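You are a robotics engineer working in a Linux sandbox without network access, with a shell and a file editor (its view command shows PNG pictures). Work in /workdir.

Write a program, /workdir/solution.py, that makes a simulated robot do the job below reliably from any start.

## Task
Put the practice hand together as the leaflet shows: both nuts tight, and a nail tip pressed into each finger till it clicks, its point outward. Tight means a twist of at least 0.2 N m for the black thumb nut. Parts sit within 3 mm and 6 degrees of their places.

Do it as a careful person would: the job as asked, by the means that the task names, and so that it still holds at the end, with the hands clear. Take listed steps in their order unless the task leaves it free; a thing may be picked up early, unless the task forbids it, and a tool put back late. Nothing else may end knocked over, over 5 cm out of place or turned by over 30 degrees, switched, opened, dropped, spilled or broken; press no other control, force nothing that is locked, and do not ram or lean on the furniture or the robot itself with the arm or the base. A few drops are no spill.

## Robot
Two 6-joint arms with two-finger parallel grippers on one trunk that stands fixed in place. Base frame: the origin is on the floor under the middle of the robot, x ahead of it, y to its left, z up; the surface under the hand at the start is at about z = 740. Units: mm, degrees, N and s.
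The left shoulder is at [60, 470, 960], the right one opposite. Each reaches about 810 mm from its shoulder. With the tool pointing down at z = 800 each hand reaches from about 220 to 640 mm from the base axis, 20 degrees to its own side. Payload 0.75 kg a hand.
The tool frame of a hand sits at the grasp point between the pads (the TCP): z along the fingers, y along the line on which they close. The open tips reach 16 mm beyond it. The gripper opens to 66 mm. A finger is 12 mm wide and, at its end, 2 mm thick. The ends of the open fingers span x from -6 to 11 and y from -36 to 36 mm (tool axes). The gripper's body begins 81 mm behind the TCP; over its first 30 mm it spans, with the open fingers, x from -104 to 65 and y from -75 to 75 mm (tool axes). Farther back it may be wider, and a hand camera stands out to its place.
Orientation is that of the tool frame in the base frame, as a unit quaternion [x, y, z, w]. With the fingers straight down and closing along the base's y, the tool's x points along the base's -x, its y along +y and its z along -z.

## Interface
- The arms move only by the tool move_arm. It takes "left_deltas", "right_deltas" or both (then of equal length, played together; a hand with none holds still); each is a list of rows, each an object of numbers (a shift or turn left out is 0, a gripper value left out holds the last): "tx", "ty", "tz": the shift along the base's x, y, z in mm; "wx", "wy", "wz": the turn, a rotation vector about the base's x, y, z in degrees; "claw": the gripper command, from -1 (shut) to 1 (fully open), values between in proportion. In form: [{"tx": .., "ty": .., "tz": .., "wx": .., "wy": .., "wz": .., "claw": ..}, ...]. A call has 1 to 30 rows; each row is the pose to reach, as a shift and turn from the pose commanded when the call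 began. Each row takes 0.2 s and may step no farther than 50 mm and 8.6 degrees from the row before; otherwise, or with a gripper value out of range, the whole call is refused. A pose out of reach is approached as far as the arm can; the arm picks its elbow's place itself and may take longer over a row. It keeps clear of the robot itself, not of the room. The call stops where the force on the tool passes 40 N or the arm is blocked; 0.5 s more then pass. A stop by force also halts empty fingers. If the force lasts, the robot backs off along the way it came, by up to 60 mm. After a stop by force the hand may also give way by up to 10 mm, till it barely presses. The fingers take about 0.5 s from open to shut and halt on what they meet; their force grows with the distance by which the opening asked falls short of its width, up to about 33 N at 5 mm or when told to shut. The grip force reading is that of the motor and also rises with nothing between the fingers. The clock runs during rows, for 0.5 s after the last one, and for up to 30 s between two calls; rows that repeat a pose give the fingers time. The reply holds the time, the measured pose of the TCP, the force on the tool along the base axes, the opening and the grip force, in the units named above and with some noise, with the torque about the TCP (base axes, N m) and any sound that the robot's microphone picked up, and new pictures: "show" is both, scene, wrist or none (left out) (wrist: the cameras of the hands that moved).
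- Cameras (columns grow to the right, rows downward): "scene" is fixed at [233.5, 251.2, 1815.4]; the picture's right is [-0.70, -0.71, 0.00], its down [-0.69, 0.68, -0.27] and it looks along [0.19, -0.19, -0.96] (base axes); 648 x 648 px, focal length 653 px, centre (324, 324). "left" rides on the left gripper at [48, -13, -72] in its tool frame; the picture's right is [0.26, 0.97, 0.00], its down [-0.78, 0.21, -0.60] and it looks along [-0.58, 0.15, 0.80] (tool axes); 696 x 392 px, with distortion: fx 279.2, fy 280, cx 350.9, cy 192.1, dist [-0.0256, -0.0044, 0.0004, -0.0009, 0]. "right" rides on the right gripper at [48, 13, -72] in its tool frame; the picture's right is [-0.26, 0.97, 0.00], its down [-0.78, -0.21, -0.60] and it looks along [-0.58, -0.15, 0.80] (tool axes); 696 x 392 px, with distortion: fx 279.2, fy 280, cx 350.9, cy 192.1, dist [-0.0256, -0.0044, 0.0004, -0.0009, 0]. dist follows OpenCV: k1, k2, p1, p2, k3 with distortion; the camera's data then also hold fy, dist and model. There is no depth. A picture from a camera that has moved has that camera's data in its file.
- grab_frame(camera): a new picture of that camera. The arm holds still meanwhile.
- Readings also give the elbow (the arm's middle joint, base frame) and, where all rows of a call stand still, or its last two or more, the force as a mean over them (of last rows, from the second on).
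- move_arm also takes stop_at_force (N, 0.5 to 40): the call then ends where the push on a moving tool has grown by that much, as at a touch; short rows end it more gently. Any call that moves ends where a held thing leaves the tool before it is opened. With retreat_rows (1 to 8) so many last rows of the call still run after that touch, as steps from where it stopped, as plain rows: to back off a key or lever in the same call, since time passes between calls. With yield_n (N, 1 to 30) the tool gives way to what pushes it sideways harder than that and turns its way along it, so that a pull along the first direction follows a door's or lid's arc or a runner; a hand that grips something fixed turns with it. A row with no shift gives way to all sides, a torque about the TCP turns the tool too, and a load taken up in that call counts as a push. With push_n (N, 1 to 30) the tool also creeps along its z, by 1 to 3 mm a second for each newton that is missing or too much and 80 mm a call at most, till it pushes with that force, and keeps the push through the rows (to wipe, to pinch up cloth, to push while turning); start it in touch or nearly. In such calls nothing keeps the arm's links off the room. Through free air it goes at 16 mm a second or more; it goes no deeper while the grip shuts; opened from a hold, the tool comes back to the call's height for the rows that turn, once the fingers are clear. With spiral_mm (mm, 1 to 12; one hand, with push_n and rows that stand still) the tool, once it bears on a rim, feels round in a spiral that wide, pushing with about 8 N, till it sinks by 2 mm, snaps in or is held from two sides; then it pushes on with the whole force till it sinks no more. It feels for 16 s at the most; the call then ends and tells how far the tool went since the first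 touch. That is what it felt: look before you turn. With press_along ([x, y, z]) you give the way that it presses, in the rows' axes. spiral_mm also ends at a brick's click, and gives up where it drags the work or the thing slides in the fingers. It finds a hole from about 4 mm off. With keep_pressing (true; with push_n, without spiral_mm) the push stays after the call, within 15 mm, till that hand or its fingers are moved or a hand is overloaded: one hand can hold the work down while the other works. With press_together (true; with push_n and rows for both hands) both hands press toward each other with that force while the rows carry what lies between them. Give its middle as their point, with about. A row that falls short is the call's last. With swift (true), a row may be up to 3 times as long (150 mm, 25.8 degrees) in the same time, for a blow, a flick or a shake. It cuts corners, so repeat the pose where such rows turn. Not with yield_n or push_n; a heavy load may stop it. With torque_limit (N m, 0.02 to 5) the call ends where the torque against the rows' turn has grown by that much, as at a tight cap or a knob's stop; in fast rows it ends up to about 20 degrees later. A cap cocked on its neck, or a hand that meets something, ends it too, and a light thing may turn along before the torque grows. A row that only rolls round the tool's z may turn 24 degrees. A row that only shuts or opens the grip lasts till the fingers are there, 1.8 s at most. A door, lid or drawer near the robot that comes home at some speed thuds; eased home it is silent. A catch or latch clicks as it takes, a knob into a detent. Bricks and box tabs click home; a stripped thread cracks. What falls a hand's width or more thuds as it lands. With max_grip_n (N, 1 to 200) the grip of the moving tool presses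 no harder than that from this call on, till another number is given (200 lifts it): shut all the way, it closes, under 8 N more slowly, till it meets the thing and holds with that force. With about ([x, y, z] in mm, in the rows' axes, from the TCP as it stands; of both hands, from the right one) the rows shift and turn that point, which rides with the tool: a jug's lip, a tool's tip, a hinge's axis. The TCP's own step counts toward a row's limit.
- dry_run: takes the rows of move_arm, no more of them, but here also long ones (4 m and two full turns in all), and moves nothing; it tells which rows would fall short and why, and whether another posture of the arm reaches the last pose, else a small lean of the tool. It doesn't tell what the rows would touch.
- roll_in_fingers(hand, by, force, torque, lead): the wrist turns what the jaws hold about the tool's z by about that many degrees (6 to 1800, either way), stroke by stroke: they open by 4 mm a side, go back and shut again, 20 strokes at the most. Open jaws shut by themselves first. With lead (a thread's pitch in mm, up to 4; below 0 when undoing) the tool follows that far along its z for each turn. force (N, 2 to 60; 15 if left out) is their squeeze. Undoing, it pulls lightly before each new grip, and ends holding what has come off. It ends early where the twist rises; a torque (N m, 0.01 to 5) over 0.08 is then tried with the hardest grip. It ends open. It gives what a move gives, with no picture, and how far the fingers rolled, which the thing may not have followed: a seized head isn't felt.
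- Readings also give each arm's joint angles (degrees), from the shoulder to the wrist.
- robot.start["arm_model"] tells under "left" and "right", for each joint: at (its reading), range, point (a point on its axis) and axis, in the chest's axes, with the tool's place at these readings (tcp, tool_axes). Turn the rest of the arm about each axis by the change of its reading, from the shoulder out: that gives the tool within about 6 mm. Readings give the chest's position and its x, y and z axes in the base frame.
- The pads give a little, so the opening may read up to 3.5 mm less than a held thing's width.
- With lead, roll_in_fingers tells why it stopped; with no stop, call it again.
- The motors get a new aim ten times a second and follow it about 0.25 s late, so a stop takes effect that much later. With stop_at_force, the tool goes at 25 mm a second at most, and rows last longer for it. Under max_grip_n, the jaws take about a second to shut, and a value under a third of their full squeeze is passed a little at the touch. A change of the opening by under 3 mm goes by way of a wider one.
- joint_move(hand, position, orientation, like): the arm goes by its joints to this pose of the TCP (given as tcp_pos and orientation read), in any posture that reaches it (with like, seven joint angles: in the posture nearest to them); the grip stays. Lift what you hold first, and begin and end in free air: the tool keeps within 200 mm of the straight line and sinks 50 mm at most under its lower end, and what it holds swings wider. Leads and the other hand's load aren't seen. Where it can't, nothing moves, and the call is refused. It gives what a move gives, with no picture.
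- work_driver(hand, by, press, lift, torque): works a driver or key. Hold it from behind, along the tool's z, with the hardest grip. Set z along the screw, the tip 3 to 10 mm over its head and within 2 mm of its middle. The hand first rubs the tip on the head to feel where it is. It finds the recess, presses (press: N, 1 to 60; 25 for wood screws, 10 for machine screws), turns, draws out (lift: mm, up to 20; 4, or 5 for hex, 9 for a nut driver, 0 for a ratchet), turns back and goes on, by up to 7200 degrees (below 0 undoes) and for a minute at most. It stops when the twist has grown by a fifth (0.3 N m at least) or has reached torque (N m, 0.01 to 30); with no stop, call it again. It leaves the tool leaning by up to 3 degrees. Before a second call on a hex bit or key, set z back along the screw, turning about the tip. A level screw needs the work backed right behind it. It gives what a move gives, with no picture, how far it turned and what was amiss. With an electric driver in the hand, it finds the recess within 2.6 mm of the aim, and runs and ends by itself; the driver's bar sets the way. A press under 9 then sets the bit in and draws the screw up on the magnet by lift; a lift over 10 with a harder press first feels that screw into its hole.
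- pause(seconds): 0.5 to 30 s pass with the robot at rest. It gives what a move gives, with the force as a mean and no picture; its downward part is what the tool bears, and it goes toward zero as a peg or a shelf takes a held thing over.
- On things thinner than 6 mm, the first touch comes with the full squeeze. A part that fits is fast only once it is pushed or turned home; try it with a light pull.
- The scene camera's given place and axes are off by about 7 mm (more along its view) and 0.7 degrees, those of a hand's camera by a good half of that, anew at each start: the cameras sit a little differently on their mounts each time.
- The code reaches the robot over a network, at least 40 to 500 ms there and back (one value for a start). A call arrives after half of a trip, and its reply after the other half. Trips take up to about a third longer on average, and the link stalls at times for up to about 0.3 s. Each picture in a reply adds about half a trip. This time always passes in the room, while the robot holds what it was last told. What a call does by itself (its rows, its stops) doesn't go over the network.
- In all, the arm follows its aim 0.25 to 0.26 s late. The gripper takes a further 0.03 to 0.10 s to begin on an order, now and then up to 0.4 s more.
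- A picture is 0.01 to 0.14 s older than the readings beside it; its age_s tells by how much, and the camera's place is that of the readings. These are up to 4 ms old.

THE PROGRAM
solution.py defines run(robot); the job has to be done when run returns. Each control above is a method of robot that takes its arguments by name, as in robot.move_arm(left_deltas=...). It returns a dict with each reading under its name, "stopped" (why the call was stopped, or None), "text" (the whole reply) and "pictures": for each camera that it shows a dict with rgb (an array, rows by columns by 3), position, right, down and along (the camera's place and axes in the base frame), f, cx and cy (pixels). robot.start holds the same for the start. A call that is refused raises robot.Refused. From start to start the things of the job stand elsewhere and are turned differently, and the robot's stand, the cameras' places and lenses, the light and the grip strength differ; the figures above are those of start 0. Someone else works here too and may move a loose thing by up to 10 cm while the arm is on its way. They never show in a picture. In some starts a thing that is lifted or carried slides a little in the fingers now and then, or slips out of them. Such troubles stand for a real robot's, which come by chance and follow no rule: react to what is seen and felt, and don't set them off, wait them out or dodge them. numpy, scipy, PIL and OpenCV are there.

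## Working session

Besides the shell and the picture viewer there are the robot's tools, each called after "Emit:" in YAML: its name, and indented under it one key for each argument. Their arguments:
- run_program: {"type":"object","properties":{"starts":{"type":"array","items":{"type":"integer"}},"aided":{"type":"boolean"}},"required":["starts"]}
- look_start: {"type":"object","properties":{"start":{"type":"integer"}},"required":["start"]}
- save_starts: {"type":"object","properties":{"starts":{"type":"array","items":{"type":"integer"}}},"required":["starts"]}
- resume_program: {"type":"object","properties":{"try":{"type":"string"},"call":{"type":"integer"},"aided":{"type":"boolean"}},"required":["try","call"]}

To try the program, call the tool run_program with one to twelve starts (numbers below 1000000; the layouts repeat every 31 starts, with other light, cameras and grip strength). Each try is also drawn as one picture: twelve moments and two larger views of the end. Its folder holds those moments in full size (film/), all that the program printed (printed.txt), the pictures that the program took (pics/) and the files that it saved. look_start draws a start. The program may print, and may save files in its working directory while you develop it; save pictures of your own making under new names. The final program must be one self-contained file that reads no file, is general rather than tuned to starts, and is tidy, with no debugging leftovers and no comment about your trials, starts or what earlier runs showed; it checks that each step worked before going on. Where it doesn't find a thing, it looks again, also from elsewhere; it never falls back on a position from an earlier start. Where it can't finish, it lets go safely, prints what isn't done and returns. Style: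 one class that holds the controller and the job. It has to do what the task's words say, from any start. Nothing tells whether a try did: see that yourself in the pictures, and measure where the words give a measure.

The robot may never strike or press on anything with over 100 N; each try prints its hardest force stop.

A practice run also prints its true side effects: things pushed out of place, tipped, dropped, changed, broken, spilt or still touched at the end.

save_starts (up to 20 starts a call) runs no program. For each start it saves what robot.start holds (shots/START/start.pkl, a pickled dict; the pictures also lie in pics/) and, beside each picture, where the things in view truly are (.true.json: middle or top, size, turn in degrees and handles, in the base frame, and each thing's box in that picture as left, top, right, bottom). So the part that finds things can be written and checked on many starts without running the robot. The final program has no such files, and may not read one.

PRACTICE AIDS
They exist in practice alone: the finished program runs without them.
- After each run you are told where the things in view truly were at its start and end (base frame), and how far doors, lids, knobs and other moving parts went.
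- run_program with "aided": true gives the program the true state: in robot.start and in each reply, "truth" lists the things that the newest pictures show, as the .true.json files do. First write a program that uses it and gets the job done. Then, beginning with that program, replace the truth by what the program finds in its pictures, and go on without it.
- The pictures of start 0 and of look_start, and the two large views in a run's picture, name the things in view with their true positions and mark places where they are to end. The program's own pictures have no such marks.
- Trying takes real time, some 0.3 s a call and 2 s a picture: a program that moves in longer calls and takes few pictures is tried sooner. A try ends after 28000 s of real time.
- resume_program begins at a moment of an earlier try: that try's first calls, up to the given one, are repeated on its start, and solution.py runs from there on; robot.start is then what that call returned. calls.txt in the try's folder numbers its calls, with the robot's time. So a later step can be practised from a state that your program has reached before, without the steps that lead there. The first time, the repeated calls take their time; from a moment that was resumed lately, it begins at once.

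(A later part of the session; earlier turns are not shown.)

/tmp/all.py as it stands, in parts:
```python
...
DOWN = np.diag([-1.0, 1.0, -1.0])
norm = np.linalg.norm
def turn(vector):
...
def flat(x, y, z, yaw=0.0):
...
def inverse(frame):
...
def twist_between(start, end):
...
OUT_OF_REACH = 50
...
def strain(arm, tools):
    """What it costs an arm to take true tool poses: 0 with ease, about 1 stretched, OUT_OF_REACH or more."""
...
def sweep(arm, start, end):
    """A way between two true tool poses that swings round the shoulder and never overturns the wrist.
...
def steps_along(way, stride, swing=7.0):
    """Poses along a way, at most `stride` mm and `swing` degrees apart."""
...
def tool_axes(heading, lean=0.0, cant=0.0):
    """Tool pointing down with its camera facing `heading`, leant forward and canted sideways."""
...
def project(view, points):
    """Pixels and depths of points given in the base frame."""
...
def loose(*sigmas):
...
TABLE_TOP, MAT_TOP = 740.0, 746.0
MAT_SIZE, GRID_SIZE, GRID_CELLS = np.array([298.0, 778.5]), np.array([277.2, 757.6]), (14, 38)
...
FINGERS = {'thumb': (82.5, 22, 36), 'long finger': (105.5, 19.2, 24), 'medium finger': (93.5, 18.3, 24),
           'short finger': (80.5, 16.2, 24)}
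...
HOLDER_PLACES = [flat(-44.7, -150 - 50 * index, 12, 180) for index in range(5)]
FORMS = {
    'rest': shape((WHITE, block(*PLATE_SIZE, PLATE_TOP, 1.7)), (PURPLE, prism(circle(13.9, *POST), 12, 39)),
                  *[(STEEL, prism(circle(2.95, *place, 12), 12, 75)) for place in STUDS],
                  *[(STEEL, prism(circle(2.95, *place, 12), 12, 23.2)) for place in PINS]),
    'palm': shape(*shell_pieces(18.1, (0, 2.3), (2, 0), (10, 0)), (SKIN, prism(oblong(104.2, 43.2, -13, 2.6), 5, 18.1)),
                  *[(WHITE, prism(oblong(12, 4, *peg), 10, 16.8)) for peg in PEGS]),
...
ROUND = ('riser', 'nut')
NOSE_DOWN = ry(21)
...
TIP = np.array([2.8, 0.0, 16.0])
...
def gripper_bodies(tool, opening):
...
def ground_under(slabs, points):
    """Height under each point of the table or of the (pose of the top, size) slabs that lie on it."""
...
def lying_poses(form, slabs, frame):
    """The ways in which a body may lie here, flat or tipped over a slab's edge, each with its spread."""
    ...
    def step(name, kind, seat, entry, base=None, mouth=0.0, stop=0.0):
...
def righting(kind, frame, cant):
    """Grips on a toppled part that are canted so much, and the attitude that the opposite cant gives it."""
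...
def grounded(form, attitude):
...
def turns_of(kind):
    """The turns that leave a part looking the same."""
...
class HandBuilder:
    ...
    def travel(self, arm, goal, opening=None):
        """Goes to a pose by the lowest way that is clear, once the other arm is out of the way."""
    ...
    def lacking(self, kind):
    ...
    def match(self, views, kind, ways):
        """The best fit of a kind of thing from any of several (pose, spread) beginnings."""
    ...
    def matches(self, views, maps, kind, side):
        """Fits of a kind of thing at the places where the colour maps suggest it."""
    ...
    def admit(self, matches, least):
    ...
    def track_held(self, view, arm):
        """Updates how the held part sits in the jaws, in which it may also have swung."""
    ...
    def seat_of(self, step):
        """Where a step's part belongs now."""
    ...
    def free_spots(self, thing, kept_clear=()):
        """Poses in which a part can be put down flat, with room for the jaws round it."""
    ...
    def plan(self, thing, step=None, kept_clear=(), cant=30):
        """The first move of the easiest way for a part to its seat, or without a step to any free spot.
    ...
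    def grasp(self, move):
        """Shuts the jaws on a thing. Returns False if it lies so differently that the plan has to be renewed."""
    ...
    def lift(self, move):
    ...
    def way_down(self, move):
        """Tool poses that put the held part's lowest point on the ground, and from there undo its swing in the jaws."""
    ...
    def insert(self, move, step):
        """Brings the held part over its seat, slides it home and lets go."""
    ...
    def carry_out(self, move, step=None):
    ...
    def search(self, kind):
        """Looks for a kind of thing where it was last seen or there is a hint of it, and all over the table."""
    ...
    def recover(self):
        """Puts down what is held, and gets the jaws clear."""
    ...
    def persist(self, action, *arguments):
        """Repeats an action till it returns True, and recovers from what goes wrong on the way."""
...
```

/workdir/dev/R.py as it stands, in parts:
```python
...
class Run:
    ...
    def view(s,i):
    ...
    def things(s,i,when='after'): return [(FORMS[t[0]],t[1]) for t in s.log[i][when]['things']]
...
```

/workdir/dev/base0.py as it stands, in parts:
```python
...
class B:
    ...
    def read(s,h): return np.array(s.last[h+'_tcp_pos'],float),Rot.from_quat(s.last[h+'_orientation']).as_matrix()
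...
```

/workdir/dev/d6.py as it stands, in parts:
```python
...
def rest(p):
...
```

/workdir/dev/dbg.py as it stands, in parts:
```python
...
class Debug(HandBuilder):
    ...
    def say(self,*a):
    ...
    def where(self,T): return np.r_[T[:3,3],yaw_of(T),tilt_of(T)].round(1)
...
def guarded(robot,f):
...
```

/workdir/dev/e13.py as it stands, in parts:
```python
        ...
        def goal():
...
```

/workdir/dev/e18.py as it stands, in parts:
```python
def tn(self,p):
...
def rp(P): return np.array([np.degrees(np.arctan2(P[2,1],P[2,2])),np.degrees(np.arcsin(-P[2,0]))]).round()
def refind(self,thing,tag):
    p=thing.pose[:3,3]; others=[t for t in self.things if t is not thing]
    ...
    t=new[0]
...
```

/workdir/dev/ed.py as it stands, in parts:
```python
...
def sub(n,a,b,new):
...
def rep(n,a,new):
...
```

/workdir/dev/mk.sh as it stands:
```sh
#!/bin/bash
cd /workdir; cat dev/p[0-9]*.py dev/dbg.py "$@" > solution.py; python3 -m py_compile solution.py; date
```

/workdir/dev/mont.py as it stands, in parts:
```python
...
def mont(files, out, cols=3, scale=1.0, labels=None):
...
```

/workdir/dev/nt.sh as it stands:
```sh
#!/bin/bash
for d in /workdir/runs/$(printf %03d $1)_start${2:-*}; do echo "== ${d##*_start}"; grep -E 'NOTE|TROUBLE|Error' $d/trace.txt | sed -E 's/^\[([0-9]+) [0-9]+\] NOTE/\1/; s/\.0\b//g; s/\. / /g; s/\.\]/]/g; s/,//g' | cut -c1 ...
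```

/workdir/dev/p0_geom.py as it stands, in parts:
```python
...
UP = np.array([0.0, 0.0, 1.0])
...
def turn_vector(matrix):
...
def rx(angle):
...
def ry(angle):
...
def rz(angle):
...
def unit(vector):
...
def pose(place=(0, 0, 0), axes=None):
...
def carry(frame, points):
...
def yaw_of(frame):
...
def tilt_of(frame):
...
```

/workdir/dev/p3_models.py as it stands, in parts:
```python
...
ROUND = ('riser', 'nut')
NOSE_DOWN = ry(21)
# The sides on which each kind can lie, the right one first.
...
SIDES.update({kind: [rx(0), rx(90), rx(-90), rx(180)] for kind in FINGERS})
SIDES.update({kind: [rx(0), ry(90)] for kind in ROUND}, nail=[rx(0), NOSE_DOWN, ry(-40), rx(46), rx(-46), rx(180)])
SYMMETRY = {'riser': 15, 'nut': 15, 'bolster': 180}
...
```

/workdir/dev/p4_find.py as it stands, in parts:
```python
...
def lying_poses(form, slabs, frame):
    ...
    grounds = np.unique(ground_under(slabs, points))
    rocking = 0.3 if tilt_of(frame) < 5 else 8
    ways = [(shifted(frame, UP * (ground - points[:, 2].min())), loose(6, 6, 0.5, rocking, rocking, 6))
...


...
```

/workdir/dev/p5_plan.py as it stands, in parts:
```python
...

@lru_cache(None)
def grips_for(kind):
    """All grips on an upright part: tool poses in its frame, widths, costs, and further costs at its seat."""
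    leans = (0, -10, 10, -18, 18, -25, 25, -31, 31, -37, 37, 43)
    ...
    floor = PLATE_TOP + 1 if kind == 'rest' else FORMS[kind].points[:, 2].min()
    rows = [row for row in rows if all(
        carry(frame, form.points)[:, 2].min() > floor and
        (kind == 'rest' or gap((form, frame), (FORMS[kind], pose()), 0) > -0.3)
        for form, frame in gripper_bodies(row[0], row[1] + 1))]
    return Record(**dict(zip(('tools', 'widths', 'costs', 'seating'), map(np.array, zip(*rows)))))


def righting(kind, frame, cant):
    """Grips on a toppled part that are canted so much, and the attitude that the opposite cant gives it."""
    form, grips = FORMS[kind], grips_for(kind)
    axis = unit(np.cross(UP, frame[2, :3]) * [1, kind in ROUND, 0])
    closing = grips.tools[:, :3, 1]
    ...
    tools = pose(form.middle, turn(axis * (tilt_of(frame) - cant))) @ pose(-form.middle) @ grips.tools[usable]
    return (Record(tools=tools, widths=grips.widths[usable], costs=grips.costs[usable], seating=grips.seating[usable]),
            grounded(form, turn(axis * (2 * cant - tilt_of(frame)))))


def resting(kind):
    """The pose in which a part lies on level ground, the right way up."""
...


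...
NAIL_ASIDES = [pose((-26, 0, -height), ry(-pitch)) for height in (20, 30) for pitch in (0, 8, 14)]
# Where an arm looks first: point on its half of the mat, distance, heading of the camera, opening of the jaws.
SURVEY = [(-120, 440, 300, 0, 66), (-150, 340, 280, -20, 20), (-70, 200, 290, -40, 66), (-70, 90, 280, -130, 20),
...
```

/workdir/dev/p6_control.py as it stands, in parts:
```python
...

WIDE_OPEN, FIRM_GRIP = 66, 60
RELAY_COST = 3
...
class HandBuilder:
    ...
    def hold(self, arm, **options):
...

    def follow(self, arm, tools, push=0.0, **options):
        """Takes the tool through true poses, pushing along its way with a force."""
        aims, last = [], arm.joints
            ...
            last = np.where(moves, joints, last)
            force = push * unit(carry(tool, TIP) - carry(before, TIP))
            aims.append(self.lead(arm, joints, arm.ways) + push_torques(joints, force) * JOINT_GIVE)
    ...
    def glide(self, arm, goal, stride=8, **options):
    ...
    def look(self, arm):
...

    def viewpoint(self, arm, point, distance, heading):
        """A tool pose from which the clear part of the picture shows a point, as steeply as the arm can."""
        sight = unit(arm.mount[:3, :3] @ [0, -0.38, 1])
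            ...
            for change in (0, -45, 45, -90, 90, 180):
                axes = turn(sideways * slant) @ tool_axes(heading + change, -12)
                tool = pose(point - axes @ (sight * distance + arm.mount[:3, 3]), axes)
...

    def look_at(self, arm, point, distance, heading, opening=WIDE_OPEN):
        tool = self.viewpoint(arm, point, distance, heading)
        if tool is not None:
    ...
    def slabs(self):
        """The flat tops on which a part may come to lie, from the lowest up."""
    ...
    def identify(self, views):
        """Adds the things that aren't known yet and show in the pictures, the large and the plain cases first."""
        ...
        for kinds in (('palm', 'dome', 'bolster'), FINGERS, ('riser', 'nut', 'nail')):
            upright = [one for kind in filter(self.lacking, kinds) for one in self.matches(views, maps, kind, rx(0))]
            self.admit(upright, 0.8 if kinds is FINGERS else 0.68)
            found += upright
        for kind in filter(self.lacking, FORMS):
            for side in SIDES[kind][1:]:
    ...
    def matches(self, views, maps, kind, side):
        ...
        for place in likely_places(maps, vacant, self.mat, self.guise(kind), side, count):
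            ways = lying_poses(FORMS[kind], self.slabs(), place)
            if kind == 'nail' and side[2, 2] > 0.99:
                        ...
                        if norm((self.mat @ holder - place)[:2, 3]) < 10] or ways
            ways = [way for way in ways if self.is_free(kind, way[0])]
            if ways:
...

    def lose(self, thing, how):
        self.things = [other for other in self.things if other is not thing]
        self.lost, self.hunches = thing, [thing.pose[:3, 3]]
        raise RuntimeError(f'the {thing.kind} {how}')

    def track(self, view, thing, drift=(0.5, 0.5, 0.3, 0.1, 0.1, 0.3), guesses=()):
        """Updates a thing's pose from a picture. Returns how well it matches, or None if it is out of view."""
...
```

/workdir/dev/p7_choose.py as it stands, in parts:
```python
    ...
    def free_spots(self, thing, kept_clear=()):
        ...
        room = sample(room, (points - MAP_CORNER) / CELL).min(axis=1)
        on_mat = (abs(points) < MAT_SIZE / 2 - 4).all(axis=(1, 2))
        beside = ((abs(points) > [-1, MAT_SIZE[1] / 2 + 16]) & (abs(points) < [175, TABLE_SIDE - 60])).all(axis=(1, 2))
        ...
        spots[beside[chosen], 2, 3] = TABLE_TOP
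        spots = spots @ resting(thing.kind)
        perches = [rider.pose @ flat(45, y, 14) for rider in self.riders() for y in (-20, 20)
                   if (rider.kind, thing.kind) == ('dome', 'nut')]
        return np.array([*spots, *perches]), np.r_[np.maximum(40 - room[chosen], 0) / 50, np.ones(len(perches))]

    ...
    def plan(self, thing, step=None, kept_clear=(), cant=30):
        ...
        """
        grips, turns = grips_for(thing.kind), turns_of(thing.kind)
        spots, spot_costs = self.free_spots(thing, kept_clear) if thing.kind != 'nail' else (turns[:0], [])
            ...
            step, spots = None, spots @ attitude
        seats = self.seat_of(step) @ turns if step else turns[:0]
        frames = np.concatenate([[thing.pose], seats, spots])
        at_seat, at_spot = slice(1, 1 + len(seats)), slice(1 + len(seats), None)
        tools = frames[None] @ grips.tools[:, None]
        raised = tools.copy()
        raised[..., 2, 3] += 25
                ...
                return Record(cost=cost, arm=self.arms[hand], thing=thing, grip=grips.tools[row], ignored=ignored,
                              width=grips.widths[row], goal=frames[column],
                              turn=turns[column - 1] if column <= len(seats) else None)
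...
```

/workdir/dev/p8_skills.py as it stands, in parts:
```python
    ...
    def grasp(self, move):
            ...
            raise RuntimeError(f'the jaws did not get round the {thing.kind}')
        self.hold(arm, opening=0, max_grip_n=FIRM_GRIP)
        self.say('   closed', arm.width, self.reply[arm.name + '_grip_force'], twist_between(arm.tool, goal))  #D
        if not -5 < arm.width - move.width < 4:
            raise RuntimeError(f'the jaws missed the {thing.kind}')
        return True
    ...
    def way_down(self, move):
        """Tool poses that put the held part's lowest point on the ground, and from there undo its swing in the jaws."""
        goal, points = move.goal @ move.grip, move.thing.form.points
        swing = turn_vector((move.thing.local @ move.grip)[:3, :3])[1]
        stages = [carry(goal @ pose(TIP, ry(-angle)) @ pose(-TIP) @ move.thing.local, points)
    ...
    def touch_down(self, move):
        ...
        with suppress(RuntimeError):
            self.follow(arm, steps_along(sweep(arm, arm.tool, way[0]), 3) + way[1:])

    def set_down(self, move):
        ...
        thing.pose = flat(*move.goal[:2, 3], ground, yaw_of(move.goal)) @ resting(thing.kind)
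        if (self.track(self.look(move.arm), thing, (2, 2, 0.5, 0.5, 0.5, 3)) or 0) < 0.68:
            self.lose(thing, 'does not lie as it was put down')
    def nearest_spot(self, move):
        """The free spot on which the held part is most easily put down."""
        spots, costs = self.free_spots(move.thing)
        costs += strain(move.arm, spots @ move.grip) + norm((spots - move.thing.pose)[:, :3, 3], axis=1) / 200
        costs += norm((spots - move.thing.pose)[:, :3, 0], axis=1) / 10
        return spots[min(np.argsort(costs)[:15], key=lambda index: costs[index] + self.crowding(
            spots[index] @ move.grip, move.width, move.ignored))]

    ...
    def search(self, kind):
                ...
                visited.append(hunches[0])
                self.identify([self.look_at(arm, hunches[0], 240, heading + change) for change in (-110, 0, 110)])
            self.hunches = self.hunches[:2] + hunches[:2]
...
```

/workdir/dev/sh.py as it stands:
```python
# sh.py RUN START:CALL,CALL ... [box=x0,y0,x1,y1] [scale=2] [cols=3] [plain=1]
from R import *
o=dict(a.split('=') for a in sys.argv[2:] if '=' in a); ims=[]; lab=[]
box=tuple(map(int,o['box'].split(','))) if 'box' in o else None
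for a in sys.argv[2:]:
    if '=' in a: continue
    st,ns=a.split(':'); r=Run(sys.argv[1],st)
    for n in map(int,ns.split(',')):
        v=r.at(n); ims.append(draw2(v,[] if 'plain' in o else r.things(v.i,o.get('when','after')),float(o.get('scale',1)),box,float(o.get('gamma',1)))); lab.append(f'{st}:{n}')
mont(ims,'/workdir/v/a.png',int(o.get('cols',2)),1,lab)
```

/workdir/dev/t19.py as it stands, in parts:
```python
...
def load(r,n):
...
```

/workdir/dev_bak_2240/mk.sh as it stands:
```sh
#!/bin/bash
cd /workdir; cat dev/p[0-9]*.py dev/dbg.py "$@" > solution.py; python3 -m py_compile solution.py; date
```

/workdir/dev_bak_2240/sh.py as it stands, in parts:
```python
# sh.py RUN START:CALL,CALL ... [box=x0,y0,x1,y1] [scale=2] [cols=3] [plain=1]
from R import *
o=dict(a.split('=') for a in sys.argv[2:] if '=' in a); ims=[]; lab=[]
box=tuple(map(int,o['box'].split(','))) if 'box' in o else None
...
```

```bash
cd /workdir/dev; cat R.py; cat > t40.py <<'EOF'
# crops of fallen nails
from t19 import *
import re
def cases(run):
    out=[]
    for d in sorted(glob.glob(f'/workdir/runs/{run:03d}_start*/trace.txt')):
        st=re.search(r'start(\d+)',d).group(1); r=Run(run,st)
        for l in open(d):
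            m=re.match(r'\[(\d+) \d+\] NOTE\s+(drop\d|after) [\d.]+ \[([^]]*)\]',l)
            if m:
                n=int(m.group(1)); p=np.array(m.group(3).split(),float)
                idx=[i for i in r.idx if i+r.first<n][-3:]
                ts=[t for i in idx for t in (lambda T:T['things'] if isinstance(T,dict) else T)(r.log[i]['reply'].get('truth') or []) if 'nail' in t['name'] and norm(np.array(t['centre'])-p)<28]
                out.append((st,n,r,p,idx,ts[0]['tilt'] if ts else None))
    return out
if __name__=='__main__':
    ims=[];lab=[]
    for st,n,r,p,idx,t in cases(30):
        for i in idx:
            v=r.view(i); c=project(v,p)[0]
            im=cv2.getRectSubPix(np.clip(v.rgb,0,255).astype(np.uint8),(50,50),tuple(map(float,c)))
            ims.append(cv2.resize(im,None,fx=3,fy=3,interpolation=cv2.INTER_CUBIC)[:,:,::-1].copy()); lab.append(f'{st}:{n} {t}')
    mont(ims,'/workdir/v/a.png',9,1,lab)
EOF
python3 t40.py
```

```text
from V import *
import json
class Run:
    def __init__(s,n,st=None):
        s.dir=rundir(n,st); d=pickle.load(open(s.dir+'/log.pkl','rb')); s.log=d['log']; s.start=d['start']; s.first=d.get('first',0)
        s.files={}
        for h in HANDS:
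            fs=sorted([f for f in glob.glob(f'{s.dir}/pics/*_{h}.png') if not f.endswith(f'/000_{h}.png')],key=lambda f:int(f.split('/')[-1].split('_')[0]))
            idx=[i for i,l in enumerate(s.log) if h in l['pics']]
            for i,f in zip(idx,fs[len(fs)-len(idx):] if len(fs)>len(idx) else fs): s.files[i]=(h,f)
        s.maps={}
        s.idx=sorted(s.files)
        s.cal=next((l['after'] for l in s.log if l.get('after') and all(abs(e).sum()>0 for e in l['after']['errors'])),None)
    def arm(s,h,st):
        k=HANDS.index(h)
        return Record(name=h,shoulder=np.add(s.start['chest position'],s.start['arm_model'][h]['point'][1]),errors=st['errors'][k].copy(),mount=st['mounts'][k],gains=st['gains'][k])
    def view(s,i):
        h,f=s.files[i]; l=s.log[i]; st=l['after'] if all(abs(e).sum()>0 for e in l['after']['errors']) else s.cal
        a=s.arm(h,st); p=json.load(open(f[:-4]+'.json')); p['rgb']=cv2.imread(f)[:,:,::-1]
        if h not in s.maps: s.maps[h]=lens_maps(p)
        v=make_view(p,s.maps[h],a.gains); v.joints=joints_for(a.shoulder,HandBuilder.read_pose(l['reply'],h)); v.opening=l['reply'][h+'_gripper_width']; place_view(v,a); v.arm=a; v.i=i
        return v
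    def at(s,n):
        "view for trace tag [n ..]"
        return s.view(max(i for i in s.idx if i<n-s.first))
    def things(s,i,when='after'): return [(FORMS[t[0]],t[1]) for t in s.log[i][when]['things']]
    def show(s,ns,scale=1,box=None,cols=2,when='after',plain=False,gamma=1):
        ims=[]
        for n in ns:
            v=s.at(n); th=[] if plain else s.things(v.i,when)
            ims.append(draw2(v,th,scale,box,gamma))
        mont(ims,'/workdir/v/a.png',cols,1,list(ns))
    def builder(s,cls=None,n=None):
        b=object.__new__(cls or Quiet); st=s.cal if n is None else s.log[s.at(n).i]['after']
        b.mat=st['mat']; b.things=[]; b.steps=leaflet_steps(); b.rest=None; b.lost=None; b.hunches=[]; b.dice=np.random.default_rng(0); b.mishaps=0; b.arms=[s.arm(h,st) for h in HANDS]
        for a in b.arms: a.held=None
        return b
def draw2(view,bodies,scale=1,box=None,gamma=1):
    im=draw(view,[],scale,box,gamma); o=np.zeros(2) if box is None else np.array(box[:2])
    for k,b in enumerate(bodies):
        m=outline(view,b[0],b[1],bodies[:k]+bodies[k+1:],400)
        if m is None: continue
        for p in ((m.pixels-o+0.5)*scale-0.5)[::2 if scale<2 else 1]:
            x,y=np.round(p).astype(int)
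            if 0<=x<im.shape[1] and 0<=y<im.shape[0]: im[y:y+1+(scale>2),x:x+1+(scale>2)]=(0,255,0)
    return im
class Quiet(HandBuilder):
    def say(self,*a): print(' '.join(' '.join(str(x).split()) for x in a))
    def where(self,T): return np.r_[T[:3,3],yaw_of(T),tilt_of(T)].round(1)
```

View /workdir/v/a.png

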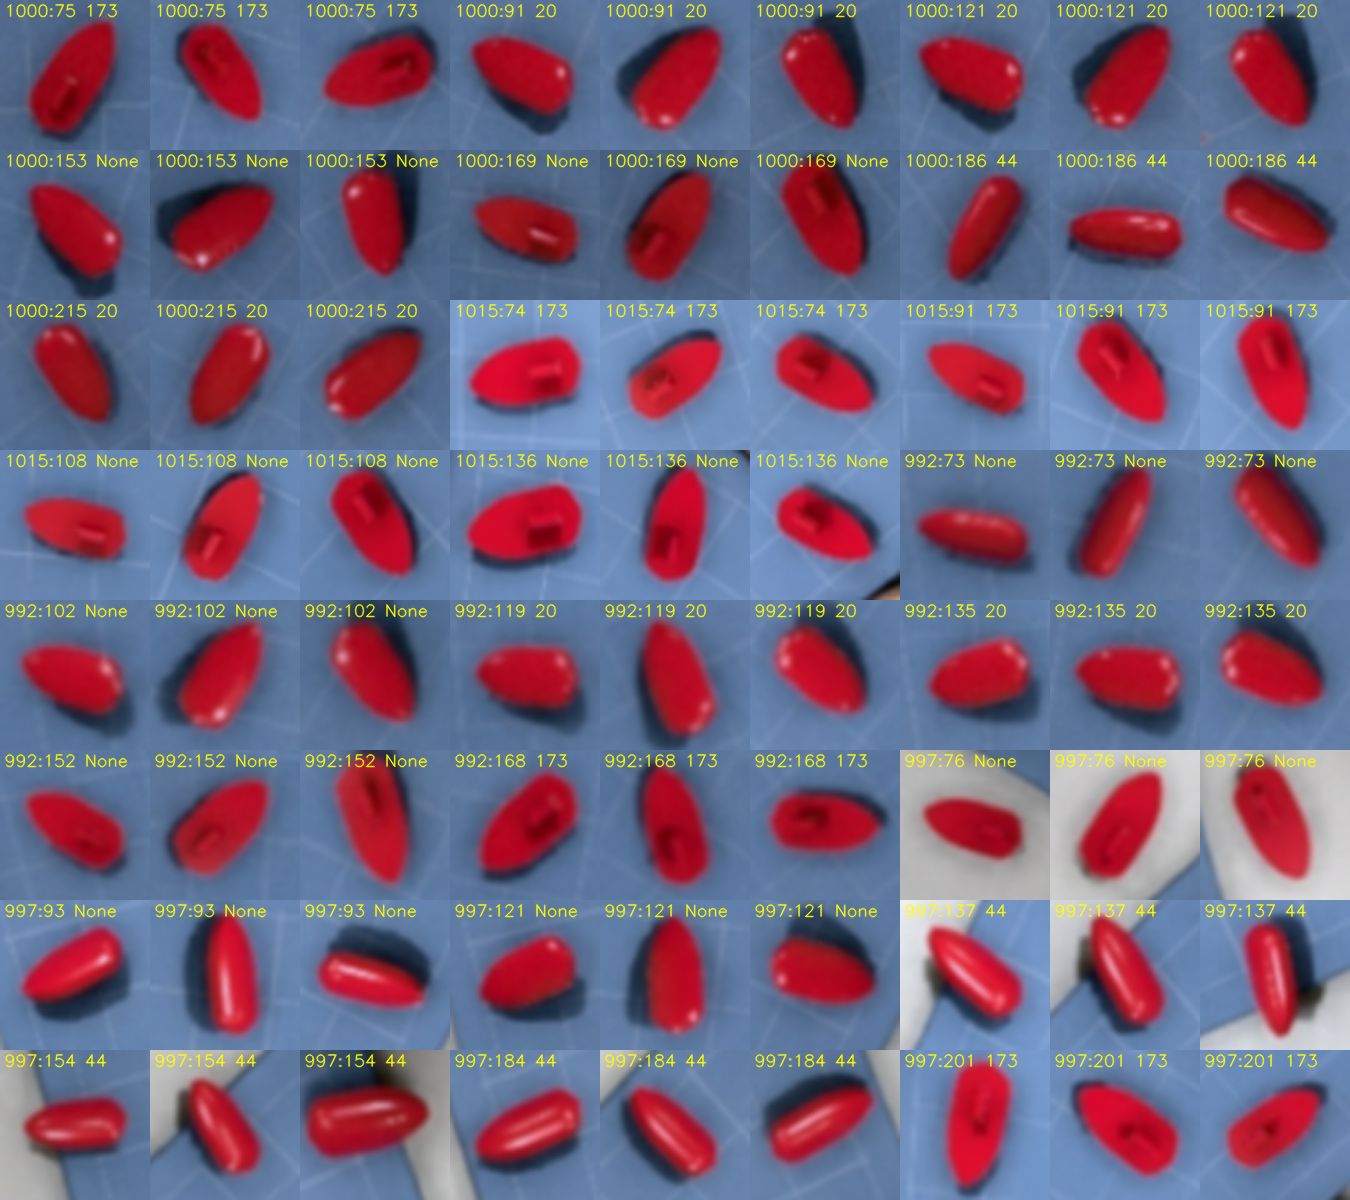

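```bash
cd /workdir/dev
python3 - <<'EOF'
import re,glob,numpy as np
rows=[]
for d in sorted(glob.glob('/workdir/runs/02[689]_start*/trace.txt')):
    on=False
    for l in open(d):
        if 'MOVE' in l: on='nail' in l
        if on and 'approach' in l: ap=l
        if on and 'closed' in l:
            w=float(l.split('closed')[1].split()[0]); v=np.array(re.findall(r'\[([^]]*)\]',l)[1].split(),float)
            a=np.array(re.findall(r'\[([^]]*)\]',ap)[-2].split(),float)
            rows.append((w,*v[:3],*a))
r=np.array(rows); print(len(r)); np.set_printoptions(precision=1,suppress=True,linewidth=150)
print(np.percentile(r,[2,10,50,90,98],axis=0)); print(r[(r[:,0]<12)|(abs(r[:,2])>1.3)])
EOF
```

```text
112
[[ 0.  -2.2 -1.5 -1.9 -1.4 -0.5 -0.9]
 [12.4 -1.5 -0.8 -0.7 -0.8 -0.3 -0.7]
 [12.7 -0.8 -0.1 -0.2 -0.1  0.1 -0.3]
 [12.9  0.2  0.3  0.3  0.5  0.5  0.2]
 [13.   0.6  0.7  0.7  0.6  1.   0.7]]
[[ 0.  -2.1 -0.7 -3.2 -1.2 -0.3 -0.8]
 [ 4.7 -0.4 -1.5  0.6 -0.6 -0.1  0.3]
 [12.1 -0.6 -1.5 -0.1 -0.4  0.  -0.3]
 [ 0.  -2.7 -1.8 -2.7 -0.2 -0.   0.6]
 [ 0.   0.1 -1.3 -2.   0.5 -0.1 -0.7]
 [ 0.   0.9 -1.3 -0.5  0.2 -0.2 -0.1]
 [ 0.  -0.9 -0.8 -1.3  0.2 -0.1 -0.4]
 [ 9.2 -2.  -0.1  0.2 -0.3  0.1 -0.2]
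 [10.1 -0.3 -0.7 -0.8 -0.3 -0.2 -0.5]
 [12.8 -0.8 -2.2 -0.2 -0.1  0.3 -0.1]]
```

```bash
cd /workdir/dev; grep -n -B4 -A3 "closed 9.2" ../runs/029_start42/trace.txt | cut -c1-210
```

```text
337-[709 1338] askew -2.8
338-[714 1345] MOVE nail of the little finger 1.2 right [0.8 0. 0.5] [16. -0. 179.] [390. -26. 795.4 -99.9 0.3] 
339-[716 1353] track nail 0.96 87 [-0.23 -0.2 -1.2 0.12 -2.03 -2.7] [0.15 0.13 0.78 2.15 2.38 1.86]
340-[720 1359] approach [3.2 0.3 -6.6] [1.7 0.1 -2.6] [-0.3 0.1 -0.2] [0. -0.2 0.1]
341:[721 1360] closed 9.2 32.8 [-1.98 -0.08 0.2 0.14 0.25 0.14]
342-[725 1371] track nail 0.94 54 [2.18 1.61 -2.26 45.12 -11.03 4.65] [0.33 0.59 0.84 3.15 2.55 2.35]
343-[725 1371] TROUBLE the nail of the little finger has shifted in the jaws
344-[727 1376] track nail 0.9 52 [0.06 0.1 -0.05 -0.19 -0.64 0.37] [0.19 0.39 0.28 1.69 1. 1.4]
```

```bash
cd /workdir/dev; python3 sh.py 29 42:716,725 box=220,120,460,300 scale=2.5 cols=2; for s in 40 42 51; do grep -A1 "MOVE nail" ../runs/029_start$s/trace.txt | grep "track nail" | cut -d' ' -f3-12 | head -5; done
```

```text
track nail 0.99 79 [1.41 -0.39 -0.46 -0.1 0.72 -0.48]
track nail 0.98 80 [0.92 -0.12 -0.5 -0.08 0.49 0.17]
track nail 0.98 81 [0.62 -0.05 -0.45 -0.13 0.38 -0.]
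track nail 0.99 81 [0.72 -0.52 -0.51 -0.11 0.5 0.55]
track nail 0.99 81 [1.34 -0.59 -0.59 -0.08 0.92 0.54]
track nail 0.98 85 [0.65 -0.16 -0.66 -0.03 0.84 -0.55]
track nail 0.99 84 [0.67 0.42 -0.64 -0.1 0.58 -0.]
track nail 0.99 84 [0.46 0.15 -0.65 -0.09 0.51 0.2]
track nail 0.99 84 [0.76 0.23 -0.56 -0.11 0.45 0.49]
track nail 1.0 80 [0.56 -0. -0.56 -0.13 0.45 0.69]
track nail 0.98 79 [1.75 -0.31 -0.4 -0.05 0.86 -0.23]
track nail 0.99 79 [1.01 0.16 -0.4 0.03 0.59 0.19]
track nail 0.98 78 [0.73 -0. -0.47 -0.01 0.53 -0.3]
track nail 0.99 76 [0.75 -0.04 -0.48 -0. 0.52 0.19]
track nail 0.98 79 [0.76 0.18 -0.43 0.01 0.48 0.37]
```

View /workdir/v/a.png

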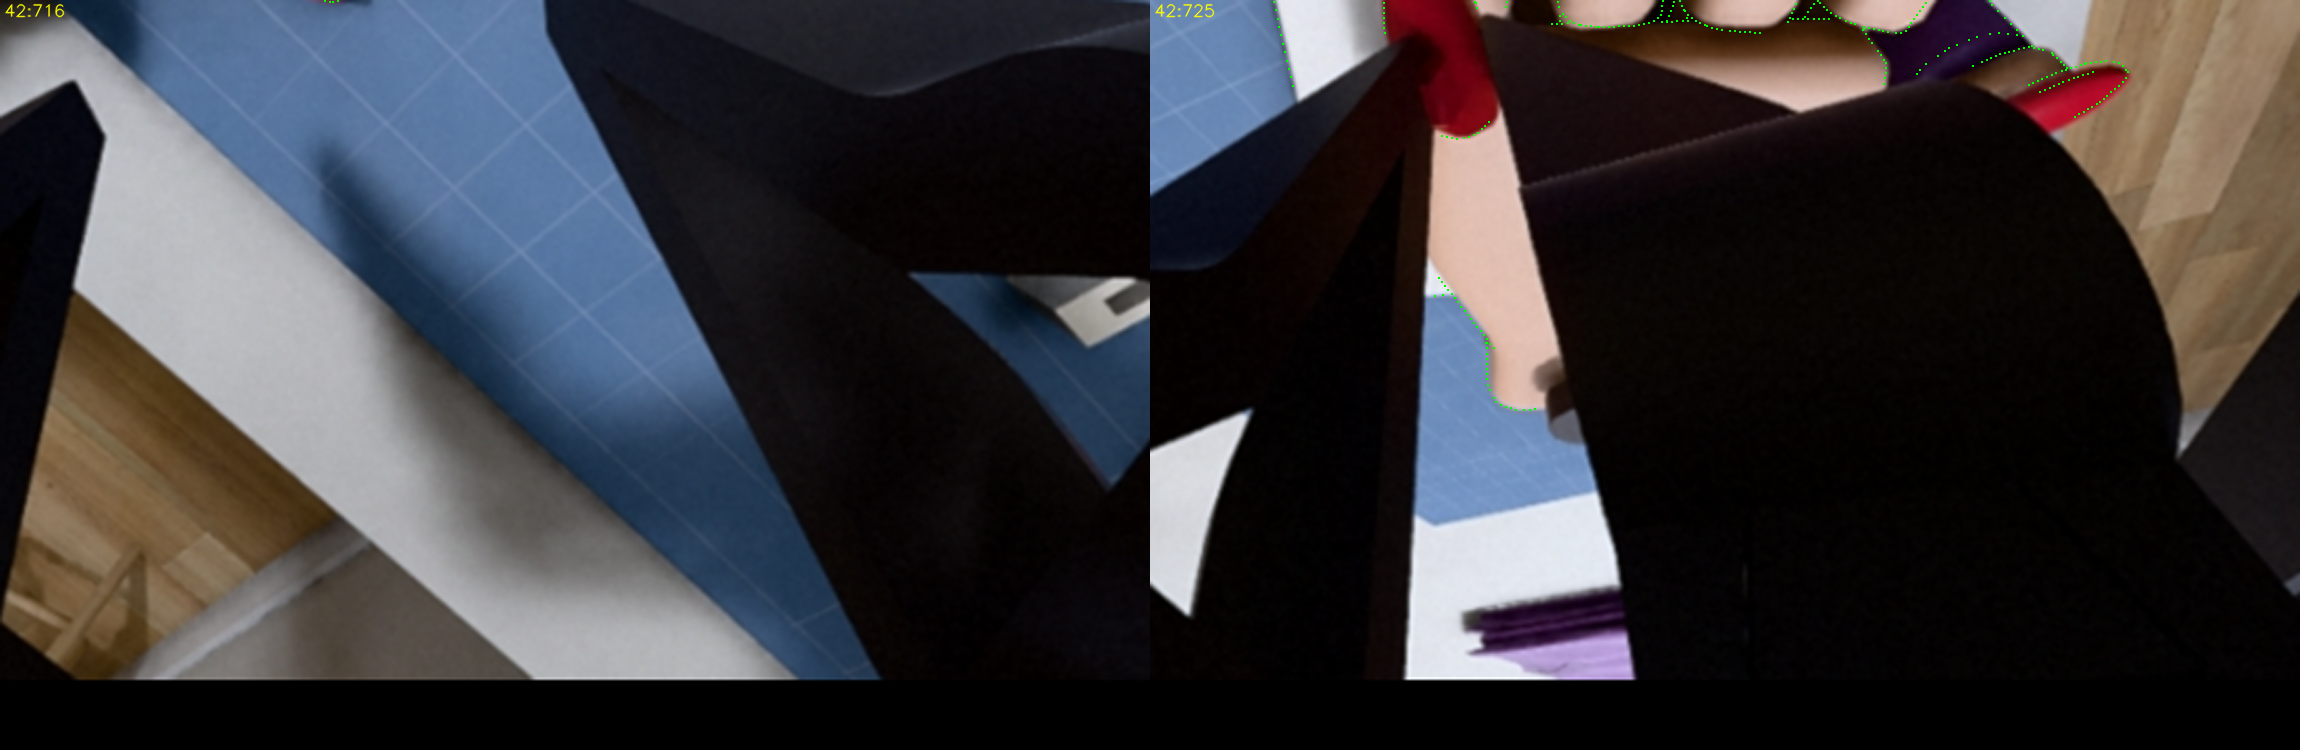

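```bash
cd /workdir/dev; cp -r /workdir/dev /tmp/dev_bak_0130; python3 - <<'EOF'
from ed import *
rep(3,"NOSE_DOWN = ry(21)","NOSE_DOWN = ry(20)")
rep(3,"nail=[rx(0), NOSE_DOWN, ry(-40), rx(46), rx(-46), rx(180)])","nail=[rx(0)])\nFALLEN_NAIL = [NOSE_DOWN, ry(3) @ rx(45), ry(3) @ rx(-45), ry(3) @ rx(180)]")
rep(3,"SIDES.update({kind: [rx(0), ry(90)] for kind in ROUND}, nail=[rx(0)])","SIDES.update({kind: [rx(0), ry(90)] for kind in ROUND})")
rep(4,"rocking = 0.3 if tilt_of(frame) < 5 else 8","rocking = 0.3 if tilt_of(frame) < 5 else 1.5 if form is FORMS['nail'] else 8")
rep(5,'''def resting(kind):''','''def nail_righting(frame, upright):
    """Grips on a fallen nail, and the attitude in which it is put down: upright, or else as it lies.

    On its side it is gripped end to end and rolled over. On its back it is gripped across and vaulted over its point,
    so that it lands in another grip.
    """
    across, along = ((0.8, 0, 0.9), 0, 14, TIP), ((5, 0, 1.3), 90, 28.5, TIP - 2 * UP)
    lying = rz(-yaw_of(frame)) @ frame[:3, :3]
    if not upright:
        attitude, ways = lying, [(pinch, ry(lean), ry(lean)) for pinch in (across, along) for lean in (0, -12, 12)]
    elif lying[2, 2] < -0.5:
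        attitude = rz(180) @ NOSE_DOWN
        ways = [(across, ry(-first), ry(last)) for first, last in ((34, 34), (28, 40), (39, 29), (20, 42))]
    else:
        attitude, ways = rx(0), [(along, lying @ rx(lean), rx(lean)) for lean in range(-42, 43, 7)]
    rows = [(pose(point, lying.T @ first @ tool_axes(yaw + flip)) @ pose(-pad),
             pose(point, attitude.T @ last @ tool_axes(yaw + flip)) @ pose(-pad), width,
             4 * (2 - first[2, 2] - last[2, 2]), 0)
            for (point, yaw, width, pad), first, last in ways for flip in (0, 180)]
    return tabled(rows), grounded(FORMS['nail'], attitude)


def is_toppled(thing):
    """Whether a part has to be put down the right way up before it can be fitted."""
    if thing.kind == 'nail':
        return abs(thing.pose[2, 1]) > 0.26 or tilt_of(thing.pose) > 35 or thing.pose[2, 3] > MAT_TOP + 30
    return tilt_of(thing.pose) > 55


def resting(kind):''')
rep(5,'''@lru_cache(None)
def grips_for(kind):
    """All grips on an upright part: tool poses in its frame, widths, costs, and further costs at its seat."""''','''def tabled(rows):
    """Grips: the tool in the part's frame as it picks it up and puts it down, width, cost, further cost at a seat."""
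    return Record(**dict(zip(('tools', 'landings', 'widths', 'costs', 'seating'), map(np.array, zip(*rows)))))


@lru_cache(None)
def grips_for(kind):
    """All grips on an upright part."""''')
rep(5,'''    rows = [row for row in rows if all(''','''    return tabled([(row[0], *row) for row in rows if all(''')
rep(5,'''        for form, frame in gripper_bodies(row[0], row[1] + 1))]
    return Record(**dict(zip(('tools', 'widths', 'costs', 'seating'), map(np.array, zip(*rows)))))''','''        for form, frame in gripper_bodies(row[0], row[1] + 1))])''')
rep(5,'''    form, grips = FORMS[kind], grips_for(kind)
    axis =''','''    if kind == 'nail':
        return nail_righting(frame, cant > 0)
    form, grips = FORMS[kind], grips_for(kind)
    axis =''')
rep(5,'''    return (Record(tools=tools, widths=grips.widths[usable], costs=grips.costs[usable], seating=grips.seating[usable]),''','''    return (tabled(zip(tools, tools, grips.widths[usable], grips.costs[usable], grips.seating[usable])),''')
rep(7,'''        spots = spots @ resting(thing.kind)
''','')
rep(7,'''        return np.array([*spots, *perches]), np.r_[np.maximum(40 - room[chosen], 0) / 50, np.ones(len(perches))]''','''        costs = np.maximum(40 - room[chosen], 0) / 50
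        if thing.kind == 'nail':
            costs = 3 * costs + norm((spots - self.mat @ HOLDER_PLACES[2])[:, :2, 3], axis=1) / 200
        return np.array([*spots, *perches]), np.r_[costs, np.ones(len(perches))]''')
rep(7,"        on_mat = (abs(points) < MAT_SIZE / 2 - 4).all(axis=(1, 2))","        on_mat = (abs(points) < MAT_SIZE / 2 - (25 if thing.kind == 'nail' else 4)).all(axis=(1, 2))")
sub(7,"        grips, turns = grips_for(thing.kind), turns_of(thing.kind)","        seats = self.seat_of(step) @ turns",'''        grips, attitude, turns = grips_for(thing.kind), resting(thing.kind), turns_of(thing.kind)
        if is_toppled(thing):
            step, (grips, attitude) = None, righting(thing.kind, thing.pose, cant)
        spots, spot_costs = self.free_spots(thing, kept_clear)
        spots, spot_costs = spots @ attitude, spot_costs + 10 * bool(step and step.kind == 'nail')
''')
rep(7,'''        tools = frames[None] @ grips.tools[:, None]
''','''        tools = frames[None] @ grips.landings[:, None]
        tools[:, 0] = thing.pose @ grips.tools
''')
rep(7,"width=grips.widths[row], goal=frames[column],","landing=grips.landings[row], width=grips.widths[row], goal=frames[column],")
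# search and identify
rep(6,'''    def viewpoint(self, arm, point, distance, heading):
        """A tool pose from which the clear part of the picture shows a point, as steeply as the arm can."""''','''    def viewpoint(self, arm, point, distance, heading, lean):
        """A tool pose from which the clear part of the picture shows a point, with about this lean of the sight."""''')
rep(6,"tool_axes(heading + change, -12)","tool_axes(heading + change, lean - 12)")
rep(6,'''    def look_at(self, arm, point, distance, heading, opening=WIDE_OPEN):
        tool = self.viewpoint(arm, point, distance, heading)''','''    def look_at(self, arm, point, distance, heading, opening=WIDE_OPEN, lean=0):
        tool = self.viewpoint(arm, point, distance, heading, lean)''')
rep(8,'''                self.identify([self.look_at(arm, hunches[0], 240, heading + change) for change in (-110, 0, 110)])''','''                self.identify([self.look_at(arm, hunches[0], distance, heading + change, lean=lean)
                               for distance, change, lean in (NAIL_CLOSE_UPS if kind == 'nail' else CLOSE_UPS)])''')
rep(5,"# Where an arm looks first","# How an arm looks for a thing: distance, heading of the camera, lean of the sight.\nCLOSE_UPS = [(240, -110, 0), (240, 0, 0), (240, 110, 0)]\nNAIL_CLOSE_UPS = [(210, -60, 30), (220, 0, 0), (210, 60, 30)]\n# Where an arm looks first")
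sub(6,'''            ways = lying_poses(FORMS[kind], self.slabs(), place)''','''            ways = [way for way in ways if self.is_free''','''            ways = [way for attitude in (FALLEN_NAIL if kind == 'nail' else [rx(0)])
                    for way in lying_poses(FORMS[kind], self.slabs(), place @ pose(axes=attitude))]
            ways += [(self.mat @ holder, loose(1, 1, 0.5, 0.3, 0.3, 2)) for holder in HOLDER_PLACES
                     if kind == 'nail' and norm((self.mat @ holder - place)[:2, 3]) < 10]
''')
rep(6,'''    def lose(self, thing, how):
        self.things = [other for other in self.things if other is not thing]
        self.lost, self.hunches = thing, [thing.pose[:3, 3]]
''','''    def forget(self, thing):
        """Has a thing looked for anew."""
        self.things = [other for other in self.things if other is not thing]
        self.lost, self.hunches = thing, [thing.pose[:3, 3]]

    def lose(self, thing, how):
        self.forget(thing)
''')
# skills
rep(8,'''        self.hold(arm, opening=0, max_grip_n=FIRM_GRIP)
        self.say('   closed',''','''        if thing.kind == 'nail' and (move.turn is None or tilt_of(thing.pose) > 8):
            self.hold(arm, opening=0, max_grip_n=GENTLE_GRIP)
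        if thing.kind != 'nail' or move.turn is not None:
            self.hold(arm, opening=0, max_grip_n=FIRM_GRIP)
        self.say('   closed',''')
rep(8,'''        if not -5 < arm.width - move.width < 4:
''','''        if thing.kind == 'nail' and not (-6 if move.turn is None else -2.5) < arm.width - move.width < 4:
            self.lose(thing, 'has rolled over in the jaws')
        if not -6 < arm.width - move.width < 4:
''')
rep(6,"WIDE_OPEN, FIRM_GRIP = 66, 60","WIDE_OPEN, FIRM_GRIP, GENTLE_GRIP = 66, 60, 7")
rep(8,'''        goal, points = move.goal @ move.grip, move.thing.form.points
        swing = turn_vector((move.thing.local @ move.grip)[:3, :3])[1]''','''        goal, points = move.goal @ move.landing, move.thing.form.points
        swing = turn_vector((move.thing.local @ move.landing)[:3, :3])[1]''')
rep(8,'''            self.follow(arm, steps_along(sweep(arm, arm.tool, way[0]), 3) + way[1:])
''','''            self.glide(arm, way[0], 3)
            if len(way) > 1:
                self.follow(arm, way, *(1.5, 3) * (move.thing.kind == 'nail'))
''')
rep(6,'''    def follow(self, arm, tools, push=0.0, **options):
        """Takes the tool through true poses, pushing along its way with a force."""''','''    def follow(self, arm, tools, push=0.0, weight=0.0, **options):
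        """Takes the tool through true poses, with a push along its way and a weight on what is under it."""''')
rep(6,"force = push * unit(carry(tool, TIP) - carry(before, TIP))","force = push * unit(carry(tool, TIP) - carry(before, TIP)) - weight * UP")
rep(8,'''        if (self.track(self.look(move.arm), thing, (2, 2, 0.5, 0.5, 0.5, 3)) or 0) < 0.68:''','''        if thing.kind == 'nail':
            self.forget(thing)
        elif (self.track(self.look(move.arm), thing, (2, 2, 0.5, 0.5, 0.5, 3)) or 0) < 0.68:''')
rep(8,'''        spots, costs = self.free_spots(move.thing)
        costs += strain(move.arm, spots @ move.grip) +''','''        spots, costs = self.free_spots(move.thing)
        spots = spots @ resting(move.thing.kind)
        costs += strain(move.arm, spots @ move.landing) +''')
rep(8,"spots[index] @ move.grip, move.width","spots[index] @ move.landing, move.width")
EOF
cat ed.py; sed -n '/def identify/,/def is_free/p' p6_control.py | head -8; grep -n "def unit" -A3 p0_geom.py
```

```text
def path(n):
    import glob; return glob.glob(f'/workdir/dev/p{n}_*.py')[0]
def sub(n,a,b,new):
    p=path(n); s=open(p).read(); i=s.index(a); j=s.index(b,i+1) if b else len(s); open(p,'w').write(s[:i]+new+s[j:])
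def rep(n,a,new):
    p=path(n); s=open(p).read(); assert a in s,a; open(p,'w').write(s.replace(a,new))
    def identify(self, views):
        """Adds the things that aren't known yet and show in the pictures, the large and the plain cases first."""
        found = []
        if self.lost and self.lacking(self.lost.kind):
            found = [self.match(views, self.lost.kind, [(self.lost.pose, loose(4, 4, 3, 3, 3, 4))])]
            self.admit(found, 0.75)
        if self.lacking('rest'):
            maps = colour_maps(views, self.slabs(), min(16 + 3 * len(self.riders()), 35))
50:def unit(vector):
51-    return vector / np.maximum(norm(vector, axis=-1, keepdims=True), 1e-9)
52-
53-
```

```bash
cd /workdir/dev; python3 - <<'EOF'
from ed import *
rep(6,"            self.admit(found, 0.75)\n        if self.lacking('rest')","            self.admit(found, 1 if self.lost.kind == 'nail' else 0.75)\n        if self.lacking('rest')")
rep(6,'''            upright = [one for kind in filter(self.lacking, kinds) for one in self.matches(views, maps, kind, rx(0))]
            self.admit(upright, 0.8 if kinds is FINGERS else 0.68)
            found += upright
''','''            found += [one for kind in filter(self.lacking, kinds) for one in self.matches(views, maps, kind, rx(0))]
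            self.admit([one for one in found if one.kind in kinds], 0.8 if kinds is FINGERS else 0.68)
''')
rep(3,"FALLEN_NAIL = [NOSE_DOWN, ry(3) @ rx(45), ry(3) @ rx(-45), ry(3) @ rx(180)]","FALLEN_NAIL = [NOSE_DOWN, ry(3) @ rx(180)] + [rz(yaw) @ ry(3) @ rx(roll) for yaw in (0, 180) for roll in (45, -45)]")
rep(6,"self.lost, self.hunches = thing, [thing.pose[:3, 3]]","self.lost, self.hunches = thing, [np.r_[thing.pose[:2, 3], ground_under(self.slabs(), thing.pose[None, :3, 3])]]")
s=open('e18.py').read()
s=s[:s.index('def refind')]+'''
def note(self,tag):
    self.search('nail')
    new=[t for t in self.things if t.kind=='nail' and not any(t is o for o in self.others)]
    if not new: self.say('NOTE',tag,'notfound'); return None
    t=new[0]; T=tn(self,t.pose[:3,3])
    self.say('NOTE',tag,round(t.score,2),carry(t.pose,t.form.middle).round(),round(yaw_of(t.pose)),rp(t.pose),'T',T[2] if T and norm(T[0]-t.pose[:3,3])<35 else '?')
    return t
def go(self):
    self.persist(self.get_bearings)
    step=Record(name='nail',kind='nail',base=Record(part=self.rest),seat=inverse(self.rest.pose)@self.mat@HOLDER_PLACES[0]@pose(UP*40),entry=6)
    self.others=sorted([t for t in self.things if t.kind=='nail'],key=lambda t:t.pose[1,3]); thing=self.others.pop(); fails=0
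    while self.reply['time_s']<640:
      try:
        if thing is None or fails>3:
            if thing is not None: self.others.insert(0,thing)
            else: self.things.append(Record(**vars(self.others[0]))); self.others.insert(0,self.things[-1])
            thing=self.others.pop(); fails=0
        move=self.plan(thing,step)
        if move.cost>=OUT_OF_REACH: self.say('NOTE unreachable'); fails=9; continue
        arm=move.arm
        if move.turn is None:
            self.carry_out(move); fails+=1; thing=note(self,' after'); continue
        self.move=move
        if not self.grasp(move): continue
        self.lift(move); fails=0
        s=self.track_held(self.look(arm),arm)
        self.say('NOTE  held',arm.width,round(s or 0,2),twist_between(pose(),move.grip@thing.local).round(1))
        spots,costs=self.free_spots(thing)
        S=spots[np.argmin(costs+self.dice.random(len(costs))*1.2+strain(arm,spots@pose(UP*40,DOWN)))]
        self.travel(arm,pose(S[:3,3]+UP*self.dice.uniform(35,70),arm.tool[:3,:3]@turn(self.dice.normal(size=3)*[14,14,40])))
        arm.held=None; self.hold(arm,opening=66); self.forget(thing); self.move=None
        thing=note(self,'drop0')
      except RuntimeError as e:
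        self.say('NOTE fail',e); fails+=1; arm.held=None; self.hold(arm,opening=66); self.recover()
        if any(thing is t for t in self.things): self.forget(thing)
        thing=note(self,' after')
def run(robot): guarded(robot,go)
'''
open('e19.py','w').write(s)
rep(8,'''                self.follow(arm, way, *(1.5, 3) * (move.thing.kind == 'nail'))
''','''                self.follow(arm, way, *(1.5, 3) * (move.thing.kind == 'nail'))
        if len(way) > 9: self.look(arm); self.say('NOTE  vault', len(way) * 3, (twist_between(way[-1], arm.tool)[:3] @ move.goal[:3, :3] @ ry(-20)).round(1), arm.width, arm.force, [t['tilt'] for t in self.reply.get('truth') or [] if 'nail' in t['name']])  #D
''')
EOF
cat > t41.py <<'EOF'
from t19 import *
r=Run(30,1015); b=load(r,74); t=[t for t in b.things if t.kind=='nail'][-1]
step=Record(name='nail',kind='nail',base=Record(part=b.rest),seat=inverse(b.rest.pose)@b.mat@HOLDER_PLACES[0]@pose(UP*40),entry=6)
P=flat(*t.pose[:2,3],746,yaw_of(t.pose))
for A in FALLEN_NAIL[:4]:
    t.pose=P@grounded(t.form,A); t0=time.time(); m=b.plan(t,step)
    if m.cost<OUT_OF_REACH:
        t.local=inverse(m.grip); w=b.way_down(m)
        print(round(m.cost,1),m.arm.name,m.width,round(180-tilt_of(t.pose@m.grip)),round(180-tilt_of(m.goal@m.landing)),len(w),(w[0]-w[-1])[:3,3].round(1),b.where(m.goal),round(time.time()-t0,1))
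    else: print('no')
EOF
python3 t41.py; bash mk.sh dev/e19.py; python3 -c "
import pickle
l=pickle.load(open('/workdir/runs/030_start1015/log.pkl','rb'))['log']
print(type([x for x in l if x['pics']][-1]['reply']['truth']))"
```

```text
0.2 right 14 20 0 1 [0. 0. 0.] [ 395.4 -127.7  798.   179.5    0. ] 0.0
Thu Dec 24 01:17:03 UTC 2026
<class 'list'>Traceback (most recent call last):
  File "/workdir/dev/t41.py", line 6, in <module>
    t.pose=P@grounded(t.form,A); t0=time.time(); m=b.plan(t,step)
                                                   ~~~~~~^^^^^^^^
  File "/tmp/all.py", line 1696, in plan
    return self.plan(thing, None, kept_clear, 0) if toppled and cant else Record(cost=OUT_OF_REACH, thing=thing)
                                                    ^^^^^^^
NameError: name 'toppled' is not defined. Did you mean: 'is_toppled'?
```

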